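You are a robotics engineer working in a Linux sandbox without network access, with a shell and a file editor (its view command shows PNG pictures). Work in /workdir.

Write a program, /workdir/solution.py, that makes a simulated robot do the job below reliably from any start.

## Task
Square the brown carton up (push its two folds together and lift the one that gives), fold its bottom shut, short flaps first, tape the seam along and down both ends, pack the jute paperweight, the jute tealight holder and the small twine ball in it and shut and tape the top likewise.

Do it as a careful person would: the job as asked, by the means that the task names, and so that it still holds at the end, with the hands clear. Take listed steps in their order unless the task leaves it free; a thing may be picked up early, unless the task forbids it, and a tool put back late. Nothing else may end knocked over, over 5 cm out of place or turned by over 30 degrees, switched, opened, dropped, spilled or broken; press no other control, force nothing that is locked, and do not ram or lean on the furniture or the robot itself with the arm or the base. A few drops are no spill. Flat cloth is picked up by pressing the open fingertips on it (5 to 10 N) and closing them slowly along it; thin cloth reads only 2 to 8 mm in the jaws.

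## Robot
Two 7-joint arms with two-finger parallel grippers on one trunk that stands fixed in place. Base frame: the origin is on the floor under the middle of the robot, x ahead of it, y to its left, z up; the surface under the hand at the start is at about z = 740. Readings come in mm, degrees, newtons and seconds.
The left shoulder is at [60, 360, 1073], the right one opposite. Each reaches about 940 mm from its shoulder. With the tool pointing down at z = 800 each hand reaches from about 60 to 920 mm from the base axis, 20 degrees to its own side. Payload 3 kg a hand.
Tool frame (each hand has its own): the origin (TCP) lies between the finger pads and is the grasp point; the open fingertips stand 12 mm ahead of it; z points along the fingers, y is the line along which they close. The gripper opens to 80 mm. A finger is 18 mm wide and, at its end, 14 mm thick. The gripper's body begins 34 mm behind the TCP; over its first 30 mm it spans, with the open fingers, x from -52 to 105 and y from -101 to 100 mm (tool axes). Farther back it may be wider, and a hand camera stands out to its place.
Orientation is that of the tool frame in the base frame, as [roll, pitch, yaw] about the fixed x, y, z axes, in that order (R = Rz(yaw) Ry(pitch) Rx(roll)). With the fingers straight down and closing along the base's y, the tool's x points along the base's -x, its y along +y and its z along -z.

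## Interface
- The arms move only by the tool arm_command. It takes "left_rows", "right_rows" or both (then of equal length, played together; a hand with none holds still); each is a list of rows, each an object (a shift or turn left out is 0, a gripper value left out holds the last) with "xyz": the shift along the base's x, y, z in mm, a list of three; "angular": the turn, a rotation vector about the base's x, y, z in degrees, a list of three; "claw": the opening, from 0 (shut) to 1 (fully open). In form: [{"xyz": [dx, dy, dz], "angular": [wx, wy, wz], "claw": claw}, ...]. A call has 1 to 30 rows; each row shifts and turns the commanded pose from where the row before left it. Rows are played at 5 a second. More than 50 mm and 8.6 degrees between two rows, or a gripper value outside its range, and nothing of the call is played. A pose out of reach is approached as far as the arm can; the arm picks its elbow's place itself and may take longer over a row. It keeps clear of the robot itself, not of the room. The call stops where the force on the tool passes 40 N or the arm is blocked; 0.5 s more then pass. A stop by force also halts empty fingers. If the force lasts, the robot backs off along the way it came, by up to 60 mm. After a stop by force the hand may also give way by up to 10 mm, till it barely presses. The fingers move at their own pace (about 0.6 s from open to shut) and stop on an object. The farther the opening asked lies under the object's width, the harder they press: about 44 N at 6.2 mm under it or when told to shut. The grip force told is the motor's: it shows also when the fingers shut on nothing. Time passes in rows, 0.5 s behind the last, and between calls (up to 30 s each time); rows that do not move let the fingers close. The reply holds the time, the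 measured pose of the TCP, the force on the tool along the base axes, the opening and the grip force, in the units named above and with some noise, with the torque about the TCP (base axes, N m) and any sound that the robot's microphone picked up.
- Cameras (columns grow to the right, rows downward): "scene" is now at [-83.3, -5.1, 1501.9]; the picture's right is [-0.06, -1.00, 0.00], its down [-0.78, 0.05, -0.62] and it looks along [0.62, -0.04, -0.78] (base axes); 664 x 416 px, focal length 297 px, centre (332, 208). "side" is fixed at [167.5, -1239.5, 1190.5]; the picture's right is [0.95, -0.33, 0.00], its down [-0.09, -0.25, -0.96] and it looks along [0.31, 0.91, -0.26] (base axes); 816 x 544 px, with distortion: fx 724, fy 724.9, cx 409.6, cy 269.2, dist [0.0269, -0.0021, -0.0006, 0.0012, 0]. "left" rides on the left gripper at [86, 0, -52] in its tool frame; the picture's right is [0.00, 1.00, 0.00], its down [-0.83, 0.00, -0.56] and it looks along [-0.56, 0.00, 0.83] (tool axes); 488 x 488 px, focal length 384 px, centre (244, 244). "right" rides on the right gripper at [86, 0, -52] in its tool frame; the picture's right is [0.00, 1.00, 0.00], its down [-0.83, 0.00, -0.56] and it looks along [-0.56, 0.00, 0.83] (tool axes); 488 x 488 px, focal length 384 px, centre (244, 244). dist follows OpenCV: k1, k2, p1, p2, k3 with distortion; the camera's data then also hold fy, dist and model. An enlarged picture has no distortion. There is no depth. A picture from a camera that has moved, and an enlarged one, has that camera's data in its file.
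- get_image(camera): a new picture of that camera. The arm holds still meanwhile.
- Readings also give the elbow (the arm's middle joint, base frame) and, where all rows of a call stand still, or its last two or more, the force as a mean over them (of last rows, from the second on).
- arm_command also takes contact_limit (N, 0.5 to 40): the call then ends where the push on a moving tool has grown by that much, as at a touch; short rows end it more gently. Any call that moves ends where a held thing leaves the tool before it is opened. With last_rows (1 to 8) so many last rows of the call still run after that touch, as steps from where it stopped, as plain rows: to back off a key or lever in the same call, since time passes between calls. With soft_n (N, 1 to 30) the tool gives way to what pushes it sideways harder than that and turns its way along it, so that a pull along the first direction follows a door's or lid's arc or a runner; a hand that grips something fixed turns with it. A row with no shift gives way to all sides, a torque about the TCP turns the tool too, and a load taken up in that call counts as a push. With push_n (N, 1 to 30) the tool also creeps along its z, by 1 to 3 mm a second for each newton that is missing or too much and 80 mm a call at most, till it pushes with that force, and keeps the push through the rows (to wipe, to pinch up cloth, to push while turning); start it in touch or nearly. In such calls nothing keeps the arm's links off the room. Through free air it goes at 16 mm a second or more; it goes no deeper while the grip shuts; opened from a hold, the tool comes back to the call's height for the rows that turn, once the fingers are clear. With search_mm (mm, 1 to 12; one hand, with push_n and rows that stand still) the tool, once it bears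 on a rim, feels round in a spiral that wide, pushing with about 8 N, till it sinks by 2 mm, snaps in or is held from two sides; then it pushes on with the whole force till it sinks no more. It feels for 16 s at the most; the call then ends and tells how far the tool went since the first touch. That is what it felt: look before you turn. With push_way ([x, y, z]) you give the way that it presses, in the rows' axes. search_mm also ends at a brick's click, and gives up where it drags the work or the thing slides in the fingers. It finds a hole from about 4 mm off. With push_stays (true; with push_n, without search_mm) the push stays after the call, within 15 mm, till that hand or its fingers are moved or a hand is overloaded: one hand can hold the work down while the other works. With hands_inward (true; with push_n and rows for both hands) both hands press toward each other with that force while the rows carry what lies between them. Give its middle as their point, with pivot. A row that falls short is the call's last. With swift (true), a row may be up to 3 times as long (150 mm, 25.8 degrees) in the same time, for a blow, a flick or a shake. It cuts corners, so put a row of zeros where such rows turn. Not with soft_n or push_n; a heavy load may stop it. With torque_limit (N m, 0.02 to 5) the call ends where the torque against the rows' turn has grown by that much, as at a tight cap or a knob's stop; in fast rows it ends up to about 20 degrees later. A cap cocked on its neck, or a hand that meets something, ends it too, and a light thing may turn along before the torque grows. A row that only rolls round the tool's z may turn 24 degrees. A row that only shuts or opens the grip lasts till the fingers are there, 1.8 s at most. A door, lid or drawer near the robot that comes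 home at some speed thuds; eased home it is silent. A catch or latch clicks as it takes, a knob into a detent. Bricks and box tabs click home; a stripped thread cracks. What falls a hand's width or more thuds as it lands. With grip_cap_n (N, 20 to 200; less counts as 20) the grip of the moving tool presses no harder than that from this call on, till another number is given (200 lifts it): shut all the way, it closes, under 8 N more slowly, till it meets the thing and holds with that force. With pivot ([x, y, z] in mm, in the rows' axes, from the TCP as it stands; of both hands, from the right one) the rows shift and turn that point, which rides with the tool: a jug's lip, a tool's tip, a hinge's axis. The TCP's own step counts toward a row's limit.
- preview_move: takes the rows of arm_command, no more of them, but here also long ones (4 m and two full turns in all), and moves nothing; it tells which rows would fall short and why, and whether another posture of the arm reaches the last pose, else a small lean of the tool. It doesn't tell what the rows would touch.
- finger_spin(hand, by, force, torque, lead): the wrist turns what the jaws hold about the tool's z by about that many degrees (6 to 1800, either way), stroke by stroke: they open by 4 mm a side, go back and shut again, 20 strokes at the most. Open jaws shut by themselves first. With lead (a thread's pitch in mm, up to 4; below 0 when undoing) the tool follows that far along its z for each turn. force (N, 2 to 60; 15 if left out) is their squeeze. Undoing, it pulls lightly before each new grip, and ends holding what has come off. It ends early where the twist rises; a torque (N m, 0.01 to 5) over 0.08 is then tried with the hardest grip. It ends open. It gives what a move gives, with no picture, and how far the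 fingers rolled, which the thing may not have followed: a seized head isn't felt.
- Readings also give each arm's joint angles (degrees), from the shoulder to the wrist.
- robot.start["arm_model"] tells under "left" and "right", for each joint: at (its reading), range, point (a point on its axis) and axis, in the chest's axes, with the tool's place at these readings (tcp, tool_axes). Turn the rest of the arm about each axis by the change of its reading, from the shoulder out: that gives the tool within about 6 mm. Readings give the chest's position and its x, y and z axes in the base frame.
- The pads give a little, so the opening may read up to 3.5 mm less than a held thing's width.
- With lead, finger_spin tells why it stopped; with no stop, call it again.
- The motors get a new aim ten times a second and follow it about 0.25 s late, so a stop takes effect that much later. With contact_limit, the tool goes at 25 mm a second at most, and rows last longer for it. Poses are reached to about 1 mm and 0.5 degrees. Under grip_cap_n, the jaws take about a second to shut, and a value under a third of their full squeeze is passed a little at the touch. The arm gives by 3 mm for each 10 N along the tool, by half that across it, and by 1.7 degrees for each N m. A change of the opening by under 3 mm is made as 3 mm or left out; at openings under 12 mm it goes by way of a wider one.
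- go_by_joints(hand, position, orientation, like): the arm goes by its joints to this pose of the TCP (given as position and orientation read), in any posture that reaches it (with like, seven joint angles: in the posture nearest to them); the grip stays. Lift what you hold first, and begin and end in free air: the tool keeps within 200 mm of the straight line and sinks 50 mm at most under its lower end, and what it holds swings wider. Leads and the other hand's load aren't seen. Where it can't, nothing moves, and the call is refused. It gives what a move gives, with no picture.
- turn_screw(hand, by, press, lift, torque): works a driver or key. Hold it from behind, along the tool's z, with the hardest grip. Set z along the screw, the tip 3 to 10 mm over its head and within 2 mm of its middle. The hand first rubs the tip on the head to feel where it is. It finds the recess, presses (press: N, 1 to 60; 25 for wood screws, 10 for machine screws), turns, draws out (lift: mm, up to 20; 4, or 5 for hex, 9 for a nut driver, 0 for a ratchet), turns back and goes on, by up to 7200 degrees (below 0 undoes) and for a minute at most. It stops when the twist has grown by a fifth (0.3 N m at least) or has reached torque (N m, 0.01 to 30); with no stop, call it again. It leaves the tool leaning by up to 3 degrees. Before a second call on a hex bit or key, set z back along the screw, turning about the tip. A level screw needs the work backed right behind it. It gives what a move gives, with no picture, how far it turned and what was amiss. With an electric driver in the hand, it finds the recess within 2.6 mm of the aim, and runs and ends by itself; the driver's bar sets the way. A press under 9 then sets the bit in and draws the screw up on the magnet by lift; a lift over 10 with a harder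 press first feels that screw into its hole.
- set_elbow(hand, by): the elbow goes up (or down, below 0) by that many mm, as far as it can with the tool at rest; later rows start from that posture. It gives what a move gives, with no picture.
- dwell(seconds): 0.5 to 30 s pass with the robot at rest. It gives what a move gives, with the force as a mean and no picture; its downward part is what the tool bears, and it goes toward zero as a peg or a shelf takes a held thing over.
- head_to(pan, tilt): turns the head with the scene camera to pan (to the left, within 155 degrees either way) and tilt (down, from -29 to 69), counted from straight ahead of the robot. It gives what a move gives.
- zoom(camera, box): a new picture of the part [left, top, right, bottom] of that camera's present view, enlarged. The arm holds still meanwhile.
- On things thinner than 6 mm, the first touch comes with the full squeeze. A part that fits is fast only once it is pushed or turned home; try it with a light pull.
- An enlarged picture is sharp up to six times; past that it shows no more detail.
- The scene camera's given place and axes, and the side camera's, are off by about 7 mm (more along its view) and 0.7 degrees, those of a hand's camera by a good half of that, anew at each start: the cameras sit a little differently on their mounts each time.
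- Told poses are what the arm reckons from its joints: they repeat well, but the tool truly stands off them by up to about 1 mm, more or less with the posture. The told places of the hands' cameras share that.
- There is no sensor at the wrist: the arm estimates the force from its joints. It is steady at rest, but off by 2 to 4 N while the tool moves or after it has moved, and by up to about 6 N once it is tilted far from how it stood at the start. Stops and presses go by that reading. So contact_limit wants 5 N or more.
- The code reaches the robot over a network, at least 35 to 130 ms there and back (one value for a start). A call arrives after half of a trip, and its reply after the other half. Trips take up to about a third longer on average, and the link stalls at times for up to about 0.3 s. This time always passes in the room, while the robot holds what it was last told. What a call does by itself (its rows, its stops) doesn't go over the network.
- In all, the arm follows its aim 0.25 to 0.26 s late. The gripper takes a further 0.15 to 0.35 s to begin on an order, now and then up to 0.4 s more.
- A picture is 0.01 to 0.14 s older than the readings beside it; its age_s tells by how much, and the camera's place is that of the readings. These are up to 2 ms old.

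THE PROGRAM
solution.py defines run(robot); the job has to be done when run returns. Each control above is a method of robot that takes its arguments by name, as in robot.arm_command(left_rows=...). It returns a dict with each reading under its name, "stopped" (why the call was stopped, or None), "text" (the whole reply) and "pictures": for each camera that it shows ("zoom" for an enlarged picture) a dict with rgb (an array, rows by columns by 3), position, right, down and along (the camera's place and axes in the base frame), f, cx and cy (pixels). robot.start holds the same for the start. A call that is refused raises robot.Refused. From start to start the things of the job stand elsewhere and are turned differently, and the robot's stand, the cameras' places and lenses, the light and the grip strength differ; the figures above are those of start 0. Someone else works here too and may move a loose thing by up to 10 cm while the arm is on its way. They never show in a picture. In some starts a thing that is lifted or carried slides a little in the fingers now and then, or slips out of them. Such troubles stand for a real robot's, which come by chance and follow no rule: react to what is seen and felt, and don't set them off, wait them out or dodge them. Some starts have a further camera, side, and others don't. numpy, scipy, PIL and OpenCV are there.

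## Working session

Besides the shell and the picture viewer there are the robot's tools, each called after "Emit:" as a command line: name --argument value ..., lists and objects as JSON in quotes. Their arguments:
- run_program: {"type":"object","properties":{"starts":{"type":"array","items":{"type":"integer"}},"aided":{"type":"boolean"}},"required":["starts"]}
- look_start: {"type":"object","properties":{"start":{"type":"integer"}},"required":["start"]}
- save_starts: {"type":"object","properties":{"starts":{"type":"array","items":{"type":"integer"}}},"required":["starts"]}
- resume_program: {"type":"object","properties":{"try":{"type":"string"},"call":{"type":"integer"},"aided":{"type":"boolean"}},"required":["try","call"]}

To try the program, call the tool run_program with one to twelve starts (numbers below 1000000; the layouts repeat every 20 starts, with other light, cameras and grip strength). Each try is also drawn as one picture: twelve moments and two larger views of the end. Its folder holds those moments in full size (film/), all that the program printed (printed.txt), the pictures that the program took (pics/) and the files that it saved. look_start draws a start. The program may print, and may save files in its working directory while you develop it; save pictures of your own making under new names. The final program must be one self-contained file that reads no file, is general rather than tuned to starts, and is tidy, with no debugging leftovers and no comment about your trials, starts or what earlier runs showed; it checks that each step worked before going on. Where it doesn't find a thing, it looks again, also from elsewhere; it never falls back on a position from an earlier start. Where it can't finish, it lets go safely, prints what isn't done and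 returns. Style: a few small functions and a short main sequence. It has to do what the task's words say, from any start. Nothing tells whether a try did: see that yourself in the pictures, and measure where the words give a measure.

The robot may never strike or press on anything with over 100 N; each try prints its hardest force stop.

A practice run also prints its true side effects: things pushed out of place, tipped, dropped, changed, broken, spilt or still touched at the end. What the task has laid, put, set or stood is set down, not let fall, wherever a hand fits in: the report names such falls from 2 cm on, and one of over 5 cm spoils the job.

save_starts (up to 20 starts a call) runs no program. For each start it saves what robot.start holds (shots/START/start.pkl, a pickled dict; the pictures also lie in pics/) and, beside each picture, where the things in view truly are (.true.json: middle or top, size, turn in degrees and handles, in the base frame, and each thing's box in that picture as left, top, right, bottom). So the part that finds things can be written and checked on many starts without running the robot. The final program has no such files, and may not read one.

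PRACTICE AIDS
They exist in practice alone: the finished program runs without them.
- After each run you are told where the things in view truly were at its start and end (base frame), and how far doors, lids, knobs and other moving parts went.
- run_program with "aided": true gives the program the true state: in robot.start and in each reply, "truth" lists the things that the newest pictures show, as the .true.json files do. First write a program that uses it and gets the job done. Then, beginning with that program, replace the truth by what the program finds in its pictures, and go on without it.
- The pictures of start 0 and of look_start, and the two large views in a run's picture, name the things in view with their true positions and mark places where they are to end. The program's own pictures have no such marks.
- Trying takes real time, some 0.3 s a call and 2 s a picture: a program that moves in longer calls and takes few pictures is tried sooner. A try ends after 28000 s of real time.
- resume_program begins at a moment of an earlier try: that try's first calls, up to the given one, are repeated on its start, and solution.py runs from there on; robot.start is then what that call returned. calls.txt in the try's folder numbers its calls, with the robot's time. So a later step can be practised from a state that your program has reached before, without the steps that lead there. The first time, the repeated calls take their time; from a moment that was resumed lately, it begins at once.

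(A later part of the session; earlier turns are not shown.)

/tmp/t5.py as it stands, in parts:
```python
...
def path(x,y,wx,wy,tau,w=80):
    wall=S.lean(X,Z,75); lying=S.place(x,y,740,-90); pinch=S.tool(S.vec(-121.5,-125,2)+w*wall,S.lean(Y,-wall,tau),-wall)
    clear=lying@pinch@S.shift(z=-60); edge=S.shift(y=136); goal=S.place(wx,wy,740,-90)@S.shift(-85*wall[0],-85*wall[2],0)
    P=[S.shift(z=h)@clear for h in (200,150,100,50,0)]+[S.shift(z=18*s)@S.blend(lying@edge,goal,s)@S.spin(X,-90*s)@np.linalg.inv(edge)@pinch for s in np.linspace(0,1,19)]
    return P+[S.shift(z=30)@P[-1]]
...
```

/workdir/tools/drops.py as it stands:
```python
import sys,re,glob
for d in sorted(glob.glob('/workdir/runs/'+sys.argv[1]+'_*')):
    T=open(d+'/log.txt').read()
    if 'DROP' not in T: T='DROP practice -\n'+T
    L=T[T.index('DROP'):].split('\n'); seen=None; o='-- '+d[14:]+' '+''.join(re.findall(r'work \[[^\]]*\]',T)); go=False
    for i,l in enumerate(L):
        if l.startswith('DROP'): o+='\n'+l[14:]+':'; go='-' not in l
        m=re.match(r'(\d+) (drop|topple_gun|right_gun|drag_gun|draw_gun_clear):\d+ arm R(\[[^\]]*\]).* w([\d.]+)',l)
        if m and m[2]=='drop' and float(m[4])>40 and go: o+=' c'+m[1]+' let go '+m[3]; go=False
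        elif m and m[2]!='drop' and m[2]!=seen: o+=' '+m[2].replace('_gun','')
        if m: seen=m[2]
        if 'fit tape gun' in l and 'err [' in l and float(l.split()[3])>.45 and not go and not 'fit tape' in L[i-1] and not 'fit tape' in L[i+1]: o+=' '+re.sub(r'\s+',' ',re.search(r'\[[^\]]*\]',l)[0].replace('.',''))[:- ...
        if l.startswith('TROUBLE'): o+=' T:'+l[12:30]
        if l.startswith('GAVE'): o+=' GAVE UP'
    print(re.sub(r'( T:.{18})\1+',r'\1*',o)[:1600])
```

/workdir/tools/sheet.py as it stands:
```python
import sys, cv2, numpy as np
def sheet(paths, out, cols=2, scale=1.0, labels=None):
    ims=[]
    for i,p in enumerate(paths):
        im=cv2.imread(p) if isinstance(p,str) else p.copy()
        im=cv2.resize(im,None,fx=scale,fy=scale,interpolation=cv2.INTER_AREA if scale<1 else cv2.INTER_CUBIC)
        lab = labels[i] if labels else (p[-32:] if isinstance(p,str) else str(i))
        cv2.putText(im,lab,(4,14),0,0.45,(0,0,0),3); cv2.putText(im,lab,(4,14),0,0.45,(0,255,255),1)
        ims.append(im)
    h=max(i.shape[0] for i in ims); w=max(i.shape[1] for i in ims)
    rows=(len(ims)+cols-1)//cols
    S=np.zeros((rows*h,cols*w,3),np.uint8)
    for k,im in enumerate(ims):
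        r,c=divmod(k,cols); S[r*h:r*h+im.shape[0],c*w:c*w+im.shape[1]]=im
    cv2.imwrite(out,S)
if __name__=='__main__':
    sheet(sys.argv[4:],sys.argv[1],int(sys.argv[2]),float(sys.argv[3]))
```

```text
truly, at the start (base frame, mm): brown carton middle [467.0, -126.0, 742.0], turned -107.0 degrees; jute paperweight middle [470.0, 232.0, 765.0], turned -141.0 degrees; brown carton inside top [424.0, -113.0, 828.0], turned -107.0 degrees; jute tealight holder middle [408.0, 310.0, 769.0], turned -141.0 degrees; small twine ball middle [533.0, 154.0, 770.0], turned -141.0 degrees; brown carton back top flap middle [505.0, -317.0, 752.0], turned to 0.0 degrees (shut 90.0, open 0.0); brown carton front top flap middle [556.0, -155.0, 742.0], turned to 0.0 degrees (shut 90.0, open 0.0); project board middle [470.0, 232.0, 744.0], turned -141.0 degrees; brown carton back wall middle [415.0, -288.0, 752.0], turned to 178.0 degrees (shut 90.0, open 0.0); brown carton left top flap middle [563.0, -120.0, 749.0], turned to 0.0 degrees (shut 90.0, open 0.0); brown carton left wall middle [477.0, -93.0, 749.0], turned to 2.0 degrees (shut 90.0, open 0.0); carton leaflet middle [787.0, -114.0, 873.0], turned -100.0 degrees; brown carton back bottom flap middle [326.0, -260.0, 752.0], turned to 0.0 degrees (shut 90.0, open 0.0); red tape gun middle [497.0, -492.0, 769.0], turned -23.0 degrees; brown carton right bottom flap middle [319.0, -295.0, 745.0], turned to -0.0 degrees (shut 90.0, open 0.0); brown carton front bottom flap middle [377.0, -98.0, 742.0], turned to 0.0 degrees (shut 90.0, open 0.0)
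truly, at the end (base frame, mm): brown carton middle [310.0, -161.0, 876.0], turned -87.0 degrees; jute paperweight middle [470.0, 232.0, 765.0], turned -141.0 degrees; brown carton inside top [396.0, -156.0, 921.0], turned -87.0 degrees; jute tealight holder middle [408.0, 310.0, 769.0], turned -141.0 degrees; small twine ball middle [533.0, 154.0, 770.0], turned -141.0 degrees; brown carton right wall middle [403.0, -275.0, 876.0], turned to 91.6 degrees (shut 90.0, open 0.0); brown carton right bottom flap middle [400.0, -232.0, 924.0], turned to 88.7 degrees (shut 90.0, open 0.0)
truly, parts that move: brown carton back top flap turns from 90 (shut) to 0 (open) degrees: 0 at the start, 0 to 1.5 on the way, 1 at the end; brown carton front top flap turns from 90 (shut) to 0 (open) degrees: 0 at the start, 0 to 1.9 on the way, 0.9 at the end; brown carton back wall turns from 90 (shut) to 0 (open) degrees: 178 at the start, 50.4 to 178 on the way, 88.4 at the end; brown carton left top flap turns from 90 (shut) to 0 (open) degrees: 0 at the start, 0 to 0.1 on the way, 0.1 at the end; brown carton left wall turns from 90 (shut) to 0 (open) degrees: 2 at the start, 2 to 129.6 on the way, 91.6 at the end; brown carton back bottom flap turns from 90 (shut) to 0 (open) degrees: 0 at the start, -0.2 to 87.8 on the way, 51.1 at the end; brown carton right bottom flap turns from 90 (shut) to 0 (open) degrees: -0 at the start, -0 to 128.9 on the way, 88.7 at the end; brown carton front bottom flap turns from 90 (shut) to 0 (open) degrees: 0 at the start, -2 to 90.3 on the way, 53.3 at the end
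Trouble: the arm was stopped (stopped in row 15 (right hand): the held thing left the tool; the commanded pose is now the measured one).
Trouble: the hand met the gun.
Trouble: the hand met the gun.
Trouble: the hand met the gun.
Trouble: the hand met the gun.
Trouble: the hand met the gun.

start 172: the program ran to its end; ended at 1443 s after 831 calls; force stops 1, the hardest at 42 N; side effects: tape gun is still touched; picture: runs/106_start172/film.png
truly, at the start (base frame, mm): brown carton middle [420.0, -140.0, 742.0], turned -90.0 degrees; jute paperweight middle [551.0, 145.0, 765.0], turned -92.0 degrees; brown carton inside top [375.0, -140.0, 828.0], turned -90.0 degrees; jute tealight holder middle [451.0, 148.0, 769.0], turned -92.0 degrees; small twine ball middle [651.0, 142.0, 770.0], turned -92.0 degrees; project board middle [551.0, 145.0, 744.0], turned -92.0 degrees; brown carton back top flap middle [514.0, -310.0, 752.0], turned to 0.0 degrees (shut 90.0, open 0.0); brown carton back wall middle [420.0, -310.0, 752.0], turned to 178.0 degrees (shut 90.0, open 0.0); carton leaflet middle [715.0, -195.0, 873.0], turned -90.0 degrees; brown carton left top flap middle [510.0, -105.0, 749.0], turned to 0.0 degrees (shut 90.0, open 0.0); brown carton front top flap middle [514.0, -140.0, 742.0], turned to 0.0 degrees (shut 90.0, open 0.0); brown carton left wall middle [420.0, -105.0, 749.0], turned to 2.0 degrees (shut 90.0, open 0.0); brown carton back bottom flap middle [326.0, -310.0, 752.0], turned to 0.0 degrees (shut 90.0, open 0.0); brown carton front bottom flap middle [326.0, -140.0, 742.0], turned to 0.0 degrees (shut 90.0, open 0.0); brown carton left bottom flap middle [330.0, -105.0, 749.0], turned to 0.0 degrees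 (shut 90.0, open 0.0); red tape gun middle [450.0, -529.0, 769.0], turned 0.0 degrees
truly, at the end (base frame, mm): brown carton middle [316.0, -163.0, 876.0], turned -89.0 degrees; jute paperweight middle [551.0, 145.0, 765.0], turned -92.0 degrees; brown carton inside top [402.0, -162.0, 921.0], turned -89.0 degrees; jute tealight holder middle [451.0, 148.0, 769.0], turned -92.0 degrees; small twine ball middle [651.0, 142.0, 770.0], turned -92.0 degrees; brown carton right wall middle [404.0, -283.0, 876.0], turned to 90.2 degrees (shut 90.0, open 0.0); red tape gun middle [246.0, -401.0, 767.0], turned 23.0 degrees; brown carton right bottom flap middle [403.0, -240.0, 925.0], turned to 87.7 degrees (shut 90.0, open 0.0); lining kit tray middle [560.0, 708.0, 758.0], turned -90.0 degrees
truly, parts that move: brown carton back top flap turns from 90 (shut) to 0 (open) degrees: 0 at the start, 0 to 1.7 on the way, 1.4 at the end; brown carton back wall turns from 90 (shut) to 0 (open) degrees: 178 at the start, 51.1 to 178 on the way, 89.8 at the end; brown carton left top flap turns from 90 (shut) to 0 (open) degrees: 0 at the start, 0 to 0.1 on the way, 0.1 at the end; brown carton front top flap turns from 90 (shut) to 0 (open) degrees: 0 at the start, 0 to 1.4 on the way, 0.5 at the end; brown carton left wall turns from 90 (shut) to 0 (open) degrees: 2 at the start, 2 to 128.9 on the way, 90.2 at the end; brown carton back bottom flap turns from 90 (shut) to 0 (open) degrees: 0 at the start, 0 to 89.2 on the way, 51.6 at the end; brown carton front bottom flap turns from 90 (shut) to 0 (open) degrees: 0 at the start, -2.1 to 90.3 on the way, 53.2 at the end; brown carton left bottom flap turns from 90 (shut) to 0 (open) degrees: 0 at the start, -3.3 to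 124.2 on the way, 87.6 at the end
Trouble: the arm was stopped (stopped in row 4 (right hand): the held thing left the tool; the commanded pose is now the measured one).
Trouble: the right hand fell short.
Trouble: the right hand fell short.
Trouble: the right hand fell short.
Trouble: the right hand fell short.
Trouble: the right hand fell short.

start 177: the program ran to its end; ended at 817 s after 466 calls; force stops 1, the hardest at 40 N; side effects: tape gun on the floor; picture: runs/106_start177/film.png
truly, at the start (base frame, mm): jute paperweight middle [631.0, 126.0, 765.0], turned -72.0 degrees; brown carton inside top [439.0, -205.0, 828.0], turned -85.0 degrees; jute tealight holder middle [536.0, 95.0, 769.0], turned -72.0 degrees; small twine ball middle [726.0, 157.0, 770.0], turned -72.0 degrees; brown carton left wall middle [481.0, -166.0, 749.0], turned to 2.0 degrees (shut 90.0, open 0.0); project board middle [631.0, 126.0, 744.0], turned -72.0 degrees; brown carton left bottom flap middle [391.0, -173.0, 749.0], turned to 0.0 degrees (shut 90.0, open 0.0); brown carton front bottom flap middle [390.0, -208.0, 742.0], turned to 0.0 degrees (shut 90.0, open 0.0); brown carton back wall middle [497.0, -370.0, 752.0], turned to 178.0 degrees (shut 90.0, open 0.0); brown carton back bottom flap middle [404.0, -378.0, 752.0], turned to 0.0 degrees (shut 90.0, open 0.0); brown carton left top flap middle [571.0, -159.0, 749.0], turned to 0.0 degrees (shut 90.0, open 0.0); brown carton front top flap middle [577.0, -193.0, 742.0], turned to 0.0 degrees (shut 90.0, open 0.0); brown carton right wall middle [500.0, -406.0, 745.0], turned to 2.0 degrees (shut 90.0, open 0.0); brown carton back top flap middle [591.0, -363.0, 752.0], turned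 to 0.0 degrees (shut 90.0, open 0.0); brown carton right bottom flap middle [410.0, -413.0, 745.0], turned to -0.0 degrees (shut 90.0, open 0.0); brown carton right top flap middle [590.0, -398.0, 745.0], turned to -0.0 degrees (shut 90.0, open 0.0)
truly, at the end (base frame, mm): brown carton middle [367.0, -192.0, 872.0], turned -91.0 degrees; jute paperweight middle [631.0, 126.0, 765.0], turned -72.0 degrees; brown carton inside top [452.0, -193.0, 919.0], turned -91.0 degrees; jute tealight holder middle [536.0, 95.0, 769.0], turned -72.0 degrees; small twine ball middle [726.0, 157.0, 770.0], turned -72.0 degrees; brown carton right wall middle [452.0, -316.0, 874.0], turned to 89.2 degrees (shut 90.0, open 0.0); brown carton right bottom flap middle [452.0, -273.0, 923.0], turned to 87.8 degrees (shut 90.0, open 0.0); brown carton right top flap middle [454.0, -316.0, 785.0], turned to -0.4 degrees (shut 90.0, open 0.0); brown carton front bottom flap middle [399.0, -193.0, 950.0], turned to 53.0 degrees (shut 90.0, open 0.0)
truly, parts that move: brown carton left wall turns from 90 (shut) to 0 (open) degrees: 2 at the start, 2 to 131.3 on the way, 89.2 at the end; brown carton left bottom flap turns from 90 (shut) to 0 (open) degrees: 0 at the start, -3.5 to 123.9 on the way, 88 at the end; brown carton front bottom flap turns from 90 (shut) to 0 (open) degrees: 0 at the start, 0 to 90.3 on the way, 53 at the end; brown carton back wall turns from 90 (shut) to 0 (open) degrees: 178 at the start, 48.7 to 178 on the way, 90.8 at the end; brown carton back bottom flap turns from 90 (shut) to 0 (open) degrees: 0 at the start, -1.3 to 84.8 on the way, 49.2 at the end; brown carton left top flap turns from 90 (shut) to 0 (open) degrees: 0 at the start, -0.2 to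 0.5 on the way, 0.1 at the end; brown carton front top flap turns from 90 (shut) to 0 (open) degrees: 0 at the start, 0 to 0.6 on the way, 0.6 at the end; brown carton right wall turns from 90 (shut) to 0 (open) degrees: 2 at the start, 2 to 131.3 on the way, 89.2 at the end
Trouble: the tape gun was not found.
Trouble: the tape gun was not found.
Trouble: the tape gun was not found.
Trouble: the tape gun was not found.
Trouble: the tape gun was not found.
```

```bash
cd /workdir; python3 tools/drops.py 106
```

```text
-- 106_start161 work [ 385. -170.]
0 0.34 old: c252 let go [442 -484 1023] [385 -582 766 25] drag [407 -501 766 -0]
1 0.47 in: c322 let go [492 -477 1062] [361 -412 766 -59] draw_clear T:arm was stopped (s [361 -412 766 -59] draw_clear [408 -496 766 -59] drag [407 -499 766 -1]
2 0.84 old: c439 let go [402 -464 1173] [339 -380 776 -3] draw_clear [296 -453 766 -13] drag [407 -499 766 -1]
3 1.02 in: c538 let go [577 -466 1184] [375 -497 766 -25] drag [407 -499 766 -0]
4 0.59 old: c610 let go [512 -466 1098] [343 -388 770 -7] [343 -388 770 -7] draw_clear T:right hand fell sh [345 -388 770 -7] [344 -388 770 -7] draw_clear T:right hand fell sh [344 -364 774 0] draw_clear T:right hand fell sh [337 -364 776 -1] draw_clear T:right hand fell sh [338 -364 776 -1] draw_clear T:right hand fell sh GAVE UP
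-- 106_start162 work [ 385.  -156.1]
0 0.39 old: c255 let go [450 -429 1041] [337 -541 766 18] drag [433 -420 766 -6]
1 0.93 in: c325 let go [514 -436 1194] [456 -296 770 -151] draw_clear T:arm was stopped (s [456 -296 769 -151] draw_clear T:arm was stopped (s [456 -297 768 -151] draw_clear [435 -418 768 -150] drag [432 -416 766 -61] drag [435 -419 766 -7]
2 0.4 old: c488 let go [448 -426 1043] [390 -464 767 23] drag [433 -418 766 -6]
3 0.84 in: c559 let go [518 -430 1167] [532 -290 766 -113] draw_clear [436 -418 768 -114] T:hand met the gun [437 -418 766 -114] T:hand met the gun [437 -418 767 -114] T:hand met the gun [437 -418 766 -114] T:hand met the gun [437 -418 766 -114] T:hand met the gun GAVE UP
-- 106_start163 work [ 385. -170.]
0 0.77 old: c256 let go [416 -502 1154] [409 -365 766 -23] draw_clear [453 -637 766 -22] drag [456 -634 766 1] right [518 -657 767 -28] drag [458 -649 768 1]
1 0.34 in: c406 let go [518 -583 1020] [426 -669 766 56] drag [455 -646 766 2] right [519 -658 769 -30] drag [459 -650 770 1]
2 0.92 old: c530 let go [400 -473 1199] [370 -425 766 80] topple [408 -716 766 -28] drag [457 -650 768 -1]
3 0.74 in: T:arm was stopped (s draw_clear T:arm was stopped (s drag right drag c789 let go [526 -501 1139] [466 -358 766 -21] draw_clear [462 -639 766 -23] drag [455 -634 766 1] right [518 -658 768 -28] drag [458 -649 769 1]
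4 1.04 old: c939 let go [398 -445 1221] [402 -436 766 89] topple [422 -737 767 -11] drag [459 -650 767 1]
5 0.57 in: c1034 let go [529 -534 1087] [379 -302 766 -2] draw_clear T:arm was stopped (s [444 -578 766 -4] drag [455 -636 766 1] right [519 -657 767 -30] drag [458 -650 767 0]
6 0.93 old: c1195 let go [421 -463 1201] [398 -401 766 94] topple [419 -741 766 -17] drag [456 -649 770 1]
-- 106_start164 work [ 456.9 -204.1]
0 0.92 old: c280 let go [472 -504 1198] [515 -462 766 106] topple [539 -681 766 -11] drag [561 -598 766 0]
1 1.13 in: c375 let go [577 -505 1164] [656 -352 766 -97] draw_clear [611 -609 766 -128] drag [561 -593 766 -35] drag [558 -594 766 1] right [622 -607 766 -29] drag [562 -597 766 1]
2 0.73 old: c545 let go [506 -520 1141] [439 -368 766 -20] draw_clear [551 -578 768 -22] drag [559 -595 768 1] right [623 -608 766 -28] drag [562 -597 766 0]
3 0.88 in: c692 let go [576 -503 1166] [392 -485 766 -50] drag [562 -597 766 0]
4 0.53 old: c764 let go [540 -538 1078] [469 -364 770 6] [470 -360 770 8] [469 -362 770 7] [470 -364 770 6] T:tape gun could not [470 -360 770 8] [470 -367 770 5] [470 -365 770 6] [470 -362 770 7] T:tape gun could not [470 -360 770 8] [468 -356 770 10] [470 -361 770 8] [469 -363 770 7] T:tape gun could not [470 -365 770 6] [469 -362 770 7] [470 -366 770 6] [469 -360 770 8] T:tape gun could not [470 -363 770 6] [470 -360 770 8] [470 -365 770 6] [470 -366 770 5] T:tape gun could not GAVE UP
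-- 106_start165 work [ 582.4 -166.1]
0 0.77 in: c302 let go [661 -482 1147] [827 -356 766 -115] drag [572 -638 766 -22] drag [568 -636 767 2] right [633 -653 766 -29] drag [713 -641 767 0]
1 0.31 in: c444 let go [727 -578 1013] [689 -608 767 -9] drag [723 -641 766 0]
2 1.12 in: c514 let go [615 -415 1210] [809 -480 766 -136] drag [571 -635 766 -43] drag [568 -635 766 1] right T:arm was stopped (s [558 -593 766 -8] drag [570 -636 766 2] right [631 -651 766 -30] drag [725 -640 766 -0]
3 0.34 in: c710 let go [733 -573 1021] [666 -593 766 -2] drag [726 -640 767 -0]
4 0.59 in: T:arm was stopped (s c844 let go [695 -524 1095] [734 -312 766 -6] draw_clear [572 -624 766 -11] right [630 -651 767 -30] drag [725 -639 766 0]
5 0.85 in: c965 let go [655 -480 1169] [863 -396 766 -103] T:right hand fell sh [872 -410 766 -107] T:right hand fell sh [914 -323 766 71] T:right hand fell sh [890 -418 766 -102] T:right hand fell sh [914 -300 766 82] T:right hand fell sh GAVE UP
-- 106_start166 work [ 385. -271.]
0 0.66 old: c294 let go [438 -573 1121] [256 -415 766 -6] draw_clear T:arm was stopped (s [314 -465 767 -6] draw_clear T:arm was stopped (s [309 -462 766 -5] draw_clear [469 -596 766 -5] right [534 -597 766 -20] drag [472 -599 766 12]
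1 0.73 in: T:arm was stopped (s draw_clear T:arm was stopped (s drag right drag c646 let go [523 -561 1134] [427 -428 776 18] draw_clear [371 -543 766 4] drag [473 -599 766 12]
2 1.06 old: c741 let go [394 -539 1220] T:tape gun was not f* GAVE UP
-- 106_start167 work [ 385. -170.]
0 0.47 old: c254 let go [456 -508 1063] [360 -332 766 0] draw_clear [456 -546 766 0] right [518 -561 766 -30] drag [457 -549 766 -0]
1 0.56 in: c379 let go [518 -497 1084] [408 -306 766 -2] draw_clear T:arm was stopped (s [425 -383 766 -2] draw_clear [461 -546 766 -2] right [518 -561 766 -29] drag [459 -550 767 0]
2 0.9 old: c535 let go [406 -465 1192] [420 -404 776 108] topple [442 -591 767 -56] drag [457 -550 766 -0]
3 0.32 in: c629 let go [521 -517 1016] [553 -630 769 -2] topple [507 -649 766 -10] drag [454 -538 766 0] right [517 -560 767 -31] drag [458 -551 766 0]
4 0.65 old: c770 let go [446 -488 1116] [299 -299 766 -7] draw_clear [454 -545 766 -7] right [516 -561 767 -30] drag [457 -548 766 -1]
5 0.38 in: c892 let go [524 -509 1034] [457 -572 766 15]
6 0.78 old: c946 let go [432 -477 1155] [344 -420 766 25] drag [454 -538 766 -0] right [516 -558 767 -30] drag [458 -551 766 0]
-- 106_start169 work [ 501.5 -206.4]
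0 0.28 in: c256 let go [631 -522 1003] [593 -629 766 27] drag [563 -519 766 6] right [629 -538 766 -24] drag [593 -534 766 6]
1 1.03 in: c375 let go [601 -505 1144] [532 -424 766 9] draw_clear [546 -510 767 6] right T:arm was stopped (s T:tape gun was not f* GAVE UP
-- 106_start170 work [ 540.9 -150. ]
0 1.1 in: c299 let go [576 -425 1211] [719 -254 766 -149] draw_clear [657 -579 766 -148] drag [655 -581 766 -58] drag [657 -581 766 -10]
1 0.31 in: c411 let go [675 -538 1015] [591 -580 766 -0] drag [657 -581 766 -10]
2 0.86 in: c482 let go [606 -467 1173] [854 -300 766 57] drag T:tape gun was not f* GAVE UP
-- 106_start171 work [ 385. -170.]
0 0.54 old: c256 let go [446 -474 1083] [303 -301 766 -7] draw_clear [449 -487 766 -7] right T:arm was stopped (s [475 -608 766 32] drag [452 -492 766 -23]
1 0.4 in: c382 let go [517 -475 1036] [373 -325 766 7] draw_clear [448 -489 766 6] drag [451 -489 766 -20] right [504 -522 766 -54] drag [451 -493 766 -23]
2 0.44 old: c527 let go [458 -475 1056] [268 -511 766 -3] drag [452 -492 766 -23]
3 1.14 in: c597 let go [508 -415 1210] [650 -273 766 -82] T:hand met the gun [662 -271 766 -83] T:hand met the gun [673 -268 766 -85] T:hand met the gun [685 -263 766 -87] T:hand met the gun [698 -261 766 -91] T:hand met the gun GAVE UP
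-- 106_start172 work [ 385. -170.]
0 0.77 old: c258 let go [408 -481 1154] [371 -344 766 -25] draw_clear [405 -543 766 -24] drag [404 -533 766 0] right [465 -556 767 -29] drag [407 -547 766 1]
1 0.79 in: T:arm was stopped (s c460 let go [516 -477 1152] [405 -333 766 -2] draw_clear [412 -361 766 -13] draw_clear [408 -546 766 -12] right [468 -557 766 -29] drag [407 -548 766 0]
2 0.58 old: c606 let go [433 -494 1096] [202 -399 766 24] T:right hand fell sh [201 -400 766 24] T:right hand fell sh [202 -399 766 24] T:right hand fell sh [202 -399 766 24] T:right hand fell sh [201 -399 766 24] T:right hand fell sh GAVE UP
-- 106_start177 work [ 452.8 -201.7]
0 1.14 old: c260 let go [453 -459 1218] T:tape gun was not f* GAVE UP
```

```bash
cd /workdir; for s in 161 162 163 166 167; do echo "-- $s"; grep -B3 -A1 -E "draw_(along|gun_clear).*STOP.*force" runs/106_start$s/log.txt | grep -v -E "TROUBLE|fit|pressed" | sed 's/| .*C\[/C[/; s/STOP stopped in/STOP/; s/(right hand).*//' | cut -c1-150; done; grep -n "def draw_along" -A22 solution.py
```

```text
-- 161
344 draw_along:848 arm R[423 -465 820] F[1 1 0] w11.4 C[304 -164 876] y-91 t90
345 draw_along:848 arm R[423 -464 818] F[0 1 1] w11.4 C[304 -164 876] y-91 t90
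346 draw_along:848 arm R[423 -464 815] F[-1 0 1] w11.4 C[304 -164 876] y-91 t90
347 draw_along:848 arm R[423 -464 812] F[-2 1 0] w11.4 C[304 -164 876] y-91 t90 STOP row 3 
-- 162
347 draw_along:848 arm R[402 -356 819] F[1 0 -1] w11.7 C[302 -147 876] y-92 t90
348 draw_along:848 arm R[402 -356 816] F[1 0 -1] w11.7 C[302 -147 876] y-92 t90
349 draw_along:848 arm R[402 -356 812] F[1 1 0] w11.7 C[302 -147 876] y-92 t90
350 draw_along:848 arm R[402 -356 812] F[2 1 0] w12.1 C[302 -147 876] y-92 t90 STOP row 2 
--
377 draw_along:848 arm R[401 -356 812] F[1 0 -2] w11.7 C[302 -147 876] y-92 t90
378 draw_along:848 arm R[401 -357 812] F[0 0 10] w11.7 C[302 -147 876] y-92 t90
379 draw_along:849 arm R[401 -358 812] F[1 0 -1] w11.7 C[302 -147 876] y-92 t90 STOP row 2 
-- 163
   MOVED red tape gun [ 502. -344.  768.] [ 500. -555.  769.] yaw 13
668 draw_along:849 arm R[539 -564 812] F[0 2 4] w12.1 C[309 -162 876] y-91 t90
   MOVED red tape gun [ 500. -555.  769.] [ 501. -586.  769.] yaw 5
669 draw_along:849 arm R[539 -609 812] F[-1 0 1] w11.9 C[309 -162 876] y-91 t90 STOP row 8 
--
   MOVED red tape gun [ 416. -324.  769.] [ 469. -553.  769.] yaw -4
1068 draw_along:849 arm R[510 -554 812] F[0 2 8] w11.5 C[318 -158 876] y-89 t90
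   MOVED red tape gun [ 469. -553.  769.] [ 480. -600.  769.] yaw -5
1069 draw_along:849 arm R[522 -610 812] F[-2 -1 2] w11.9 C[318 -158 876] y-89 t90 STOP row 9 
-- 166
326 draw_along:848 arm R[332 -444 812] F[-4 0 21] w12.3 C[299 -268 876] y-90 t90
   MOVED red tape gun [ 294. -437.  768.] [ 353. -488.  769.] yaw -7
327 draw_along:849 arm R[394 -497 812] F[2 -1 2] w12.6 C[299 -268 876] y-90 t90 STOP row 12 
--
361 draw_along:848 arm R[389 -494 812] F[0 -1 3] w12.3 C[299 -268 876] y-90 t90
362 draw_along:848 arm R[389 -494 812] F[-1 1 10] w12.6 C[299 -268 876] y-90 t90
363 draw_along:849 arm R[390 -494 812] F[0 1 0] w12.3 C[299 -268 876] y-90 t90 STOP row 2 
--
530 draw_along:848 arm R[487 -438 812] F[0 -2 8] w11.5 C[302 -264 876] y-90 t90
   MOVED red tape gun [ 449. -457.  769.] [ 501. -568.  769.] yaw 31
531 draw_along:849 arm R[542 -556 812] F[-2 0 3] w11.5 C[302 -264 876] y-90 t90 STOP row 18 
-- 167
412 draw_along:848 arm R[485 -330 812] F[0 0 8] w12.6 C[304 -165 876] y-90 t90
   MOVED red tape gun [ 446. -326.  769.] [ 462. -403.  769.] yaw -3
413 draw_along:849 arm R[503 -415 812] F[-1 1 0] w12.3 C[304 -165 876] y-90 t90 STOP row 13 
843:def draw_along(arms, hand, fingers, way):
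844-    """Press the fingertips on a thing from above and draw it over the table."""
845-    arms.go(hand, shift(z=200) @ fingers, jaws=12)
846-    arms.go(hand, fingers, contact_limit=10)
847-    arms.settle(hand)
848-    arms.press(hand, -Z, 3)
849-    arms.go(hand, rigid(way) @ arms.aim[hand], step=8)
850-    arms.rise(200, hand)
851-
852-
853-def draw_gun_clear(arms, box, gun, shape, home):
854-    """Draw the gun by the top of its roll to its place, from where the carton leaves no room for a grip."""
855-    top = carried(gun, {GUN: vec(77, 27, 31), OVERTURNED: vec(77, -20, 31)}.get(shape, vec(-10, 0, 82)))
856-    spot = carried(np.linalg.inv(box), top)[:2]
857-    away = unit(box[:3, :2] @ (spot - np.clip(spot, (-END, -FLANK), (END, FLANK))))
858-    arms.go(RIGHT, tool(vec(*top[:2] + 50 * away[:2], 1080), -Z, -Y), exact=False)
859-    draw_along(arms, RIGHT, tool(top + 24 * Z, lean(-Z, -away, 12), away), (home - gun)[:3, 3])
860-    arms.go(RIGHT, tool(arms.aim[RIGHT][:3, 3] + 60 * Z, -Z, -Y), exact=False)
861-
862-
863-def drag_gun(arms, gun, home):
864-    """Drag the gun to its place and turn it, by a quarter at most, the way it lay there."""
865-    turn = np.clip(yaw_of(np.linalg.inv(gun) @ home), -90, 90)
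```

```bash
cd /workdir; python3 - <<'E'
import sys,glob,cv2
sys.path.insert(0,'tools')
from sheet import sheet
ims=[];labs=[]
for s in (161,164,162,165,169,170,171,172):
    f=sorted(glob.glob(f'runs/106_start{s}/film/*.png'))[-1]
    im=cv2.imread(f); h,w=im.shape[:2]; ims.append(cv2.resize(im[int(h*.15):int(h*.85),int(w*.35):int(w*.95)],(400,292))); labs.append(f'{s} scene')
for s in (161,164,162,165,169,170,171,172):
    fs=sorted(glob.glob(f'runs/106_start{s}/pics/*_right.png'),key=lambda f:int(f.split('/')[-1].split('_')[0]))
    ims.append(cv2.resize(cv2.imread(fs[-1]),(292,292))); labs.append(f'{s} '+fs[-1].split('/')[-1])
sheet(ims,'view/a.png',4,1,labs)
E
grep -n -A14 "draw_gun_clear" runs/106_start169/log.txt | tail -3 | cut -c1-120; grep -E "right_gun|MOVED" runs/106_start169/log.txt | tail -5 | cut -c1-130;  grep -E "drag_gun|grasp_gun|release_gun|MOVED" runs/106_start170/log.txt | tail -12 | sed 's/| .*//' | cut -c1-130
```

```text
550-   fit tape gun 0.44 [ 544. -510.  770.    5.    0.] err [-17.8  36.1   0.    0.2   0. ]
551-   fit tape gun 0.72 [ 560. -507.  770.    7.    0.] err [-2.  39.5  0.   1.9  0. ]
552-   fit tape gun 0.31 [ 388. -524.  770.  185.    0.] err [-173.7   22.2    0.    -0.4    0. ]
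   MOVED red tape gun [ 607. -531.  770.] [ 604. -528.  767.] yaw 6
   MOVED red tape gun [ 604. -528.  767.] [ 603. -524.  767.] yaw 5
429 right_gun:883 arm R[720 -575 1092] F[2 -2 -4] w21.9 | bbf=50 rbf=88 C[419 -207 872] y-91 t89
   MOVED red tape gun [ 755. -567.  939.] [ 852. -464.  789.] yaw -142
430 right_gun:883 arm R[719 -574 1093] F[2 -1 2] w0.0 | bbf=50 rbf=88 C[419 -207 872] y-91 t89 STOP stopped in row 7 (right hand):
514 grasp_gun:824 arm R[817 -357 818] F[0 -1 2] w44.2 
515 grasp_gun:825 arm R[818 -356 777] F[0 -1 3] w44.2 
516 grasp_gun:826 arm R[818 -356 773] F[0 -1 2] w44.2 
517 grasp_gun:827 arm R[818 -356 773] F[0 -1 2] w22.1 
518 grasp_gun:828 dwe L[350 600 1080] F[0 1 -1] w80.0 R[818 -356 773] F[0 -1 3] w22.1 
519 drag_gun:871 arm R[502 -567 778] F[-1 2 3] w22.1 
520 release_gun:833 arm R[502 -567 779] F[0 1 0] w44.2 
521 release_gun:833 arm R[502 -567 779] F[0 0 0] w44.2 
522 release_gun:834 arm R[491 -565 828] F[1 0 0] w44.2 
523 release_gun:835 arm R[491 -566 1082] F[2 0 0] w44.2 
524 release_gun:835 go_ R[350 -600 1080] F[2 0 1] w44.2 
525 release_gun:835 arm R[350 -600 1080] F[1 -1 1] w44.2 
```

View /workdir/view/a.png

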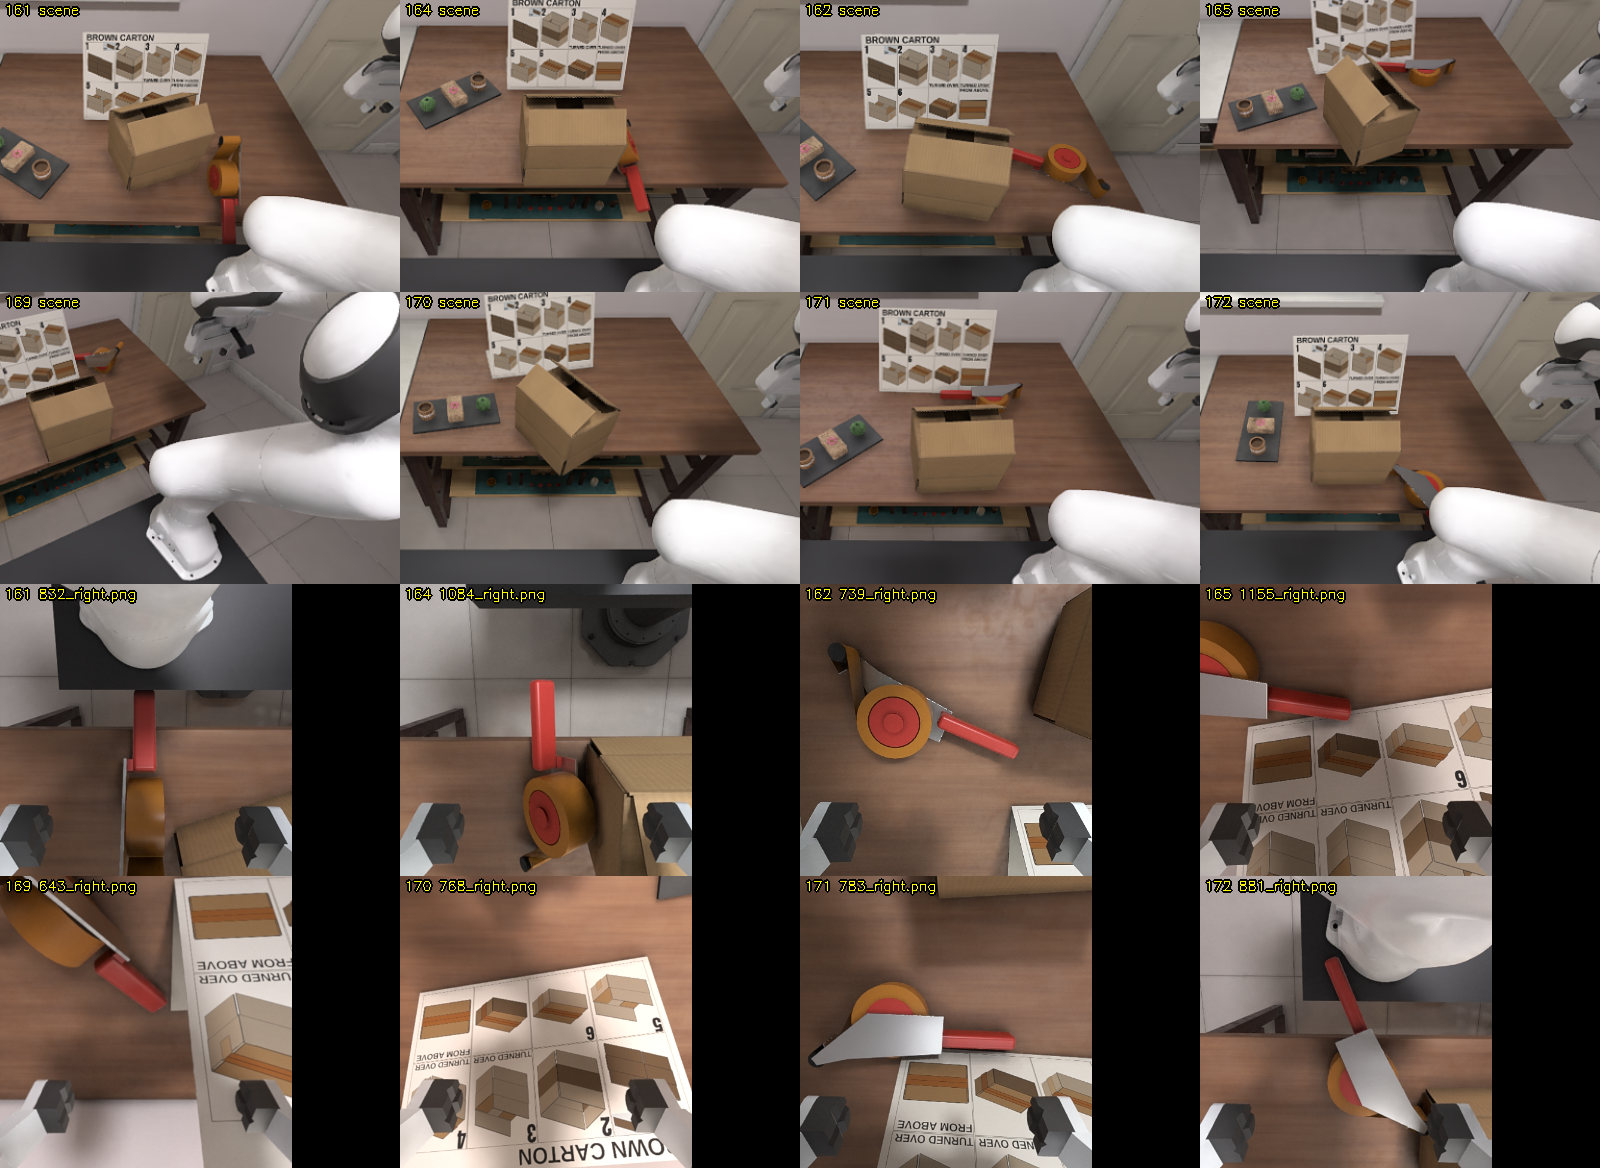

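```bash
cd /workdir && cp dev/final_104/solution.py solution.py && wc -l solution.py final/*.py && diff dev/final_104/c_steps.py final/c_steps.py; diff dev/final_104/d_job.py final/d_job.py; diff dev/final_104/a_core.py final/a_core.py; diff dev/final_104/b_eyes.py final/b_eyes.py; diff dev/final_104/b_fit.py final/b_fit.py; diff dev/final_104/z_main.py final/z_main.py; cat final/fin.sh final/b.sh
```

```text
  1165 solution.py
   225 final/a_core.py
   185 final/b_eyes.py
   136 final/b_fit.py
   593 final/c_steps.py
    39 final/d_job.py
    78 final/shim.py
     5 final/z_aided.py
    32 final/z_exp.py
    11 final/z_exp2.py
    22 final/z_exp3.py
    10 final/z_main.py
     5 final/z_res.py
  2506 total
291a292,316
> def room_beside(box, points):
>     """How far the nearest of some points lies outside the carton's walls."""
>     return (abs(carried(np.linalg.inv(box), points)[..., :2]) - (END, FLANK)).max(axis=-1).min()
> 
> 
> def draw_along(arms, hand, fingers, way):
>     """Press the fingertips on a thing from above and draw it over the table."""
>     arms.go(hand, shift(z=200) @ fingers, jaws=12)
>     arms.go(hand, fingers, contact_limit=10)
>     arms.settle(hand)
>     arms.press(hand, -Z, 3)
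>     arms.go(hand, rigid(way) @ arms.aim[hand], step=8)
>     arms.rise(200, hand)
> 
> 
> def draw_gun_clear(arms, box, gun, shape, home):
>     """Draw the gun by the top of its roll to its place, from where the carton leaves no room for a grip."""
>     top = carried(gun, {GUN: vec(77, 27, 31), OVERTURNED: vec(77, -20, 31)}.get(shape, vec(-10, 0, 82)))
>     spot = carried(np.linalg.inv(box), top)[:2]
>     away = unit(box[:3, :2] @ (spot - np.clip(spot, (-END, -FLANK), (END, FLANK))))
>     arms.go(RIGHT, tool(vec(*top[:2] + 50 * away[:2], 1080), -Z, -Y), exact=False)
>     draw_along(arms, RIGHT, tool(top + 24 * Z, lean(-Z, -away, 12), away), (home - gun)[:3, 3])
>     arms.go(RIGHT, tool(arms.aim[RIGHT][:3, 3] + 60 * Z, -Z, -Y), exact=False)
> 
> 
330c355
<     for _ in range(6):
---
>     for _ in range(7):
334c359,361
<         if shape in ON_EDGE:
---
>         if move > 35 and room_beside(eyes.carton, carried(gun, -25 * X)) < 120:
>             draw_gun_clear(arms, eyes.carton, gun, shape, goal)
>         elif shape in ON_EDGE:
434a462
>     gun_at_home(arms, eyes)                                     # fetching a fallen gun may nudge the carton
436c464
<     grip = gun_at_home(arms, eyes) @ GUN_GRIP
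---
>     grip = eyes.gun()[0] @ GUN_GRIP
502,506d529
< def room_beside(box, points):
<     """How far the nearest of some points lies outside the carton's walls."""
<     return (abs(carried(np.linalg.inv(box), points)[..., :2]) - (END, FLANK)).max(axis=-1).min()
< 
< 
526,530c549
<     arms.go(LEFT, shift(z=190) @ hand, hand, jaws=20)
<     arms.settle(LEFT)
<     arms.press(LEFT, -Z, 3)
<     arms.go(LEFT, rigid((-END - 108 - u) * box[:3, 0]) @ arms.aim[LEFT], step=8)
<     arms.rise(190, LEFT)
---
>     draw_along(arms, LEFT, hand, (-END - 108 - u) * box[:3, 0])
#!/bin/bash
# final build: no shim, no practice log lines
cd /workdir/final; cat a_core.py b_fit.py b_eyes.py c_steps.py d_job.py z_main.py | grep -v -E '(^|[ :])log\("' > ../solution.py; python3 -m py_compile ../solution.py
#!/bin/bash
# practice build: b.sh [main file]
cd /workdir/final; ./mk.sh a_core.py b_fit.py b_eyes.py c_steps.py d_job.py shim.py ${1:-z_aided.py}
```

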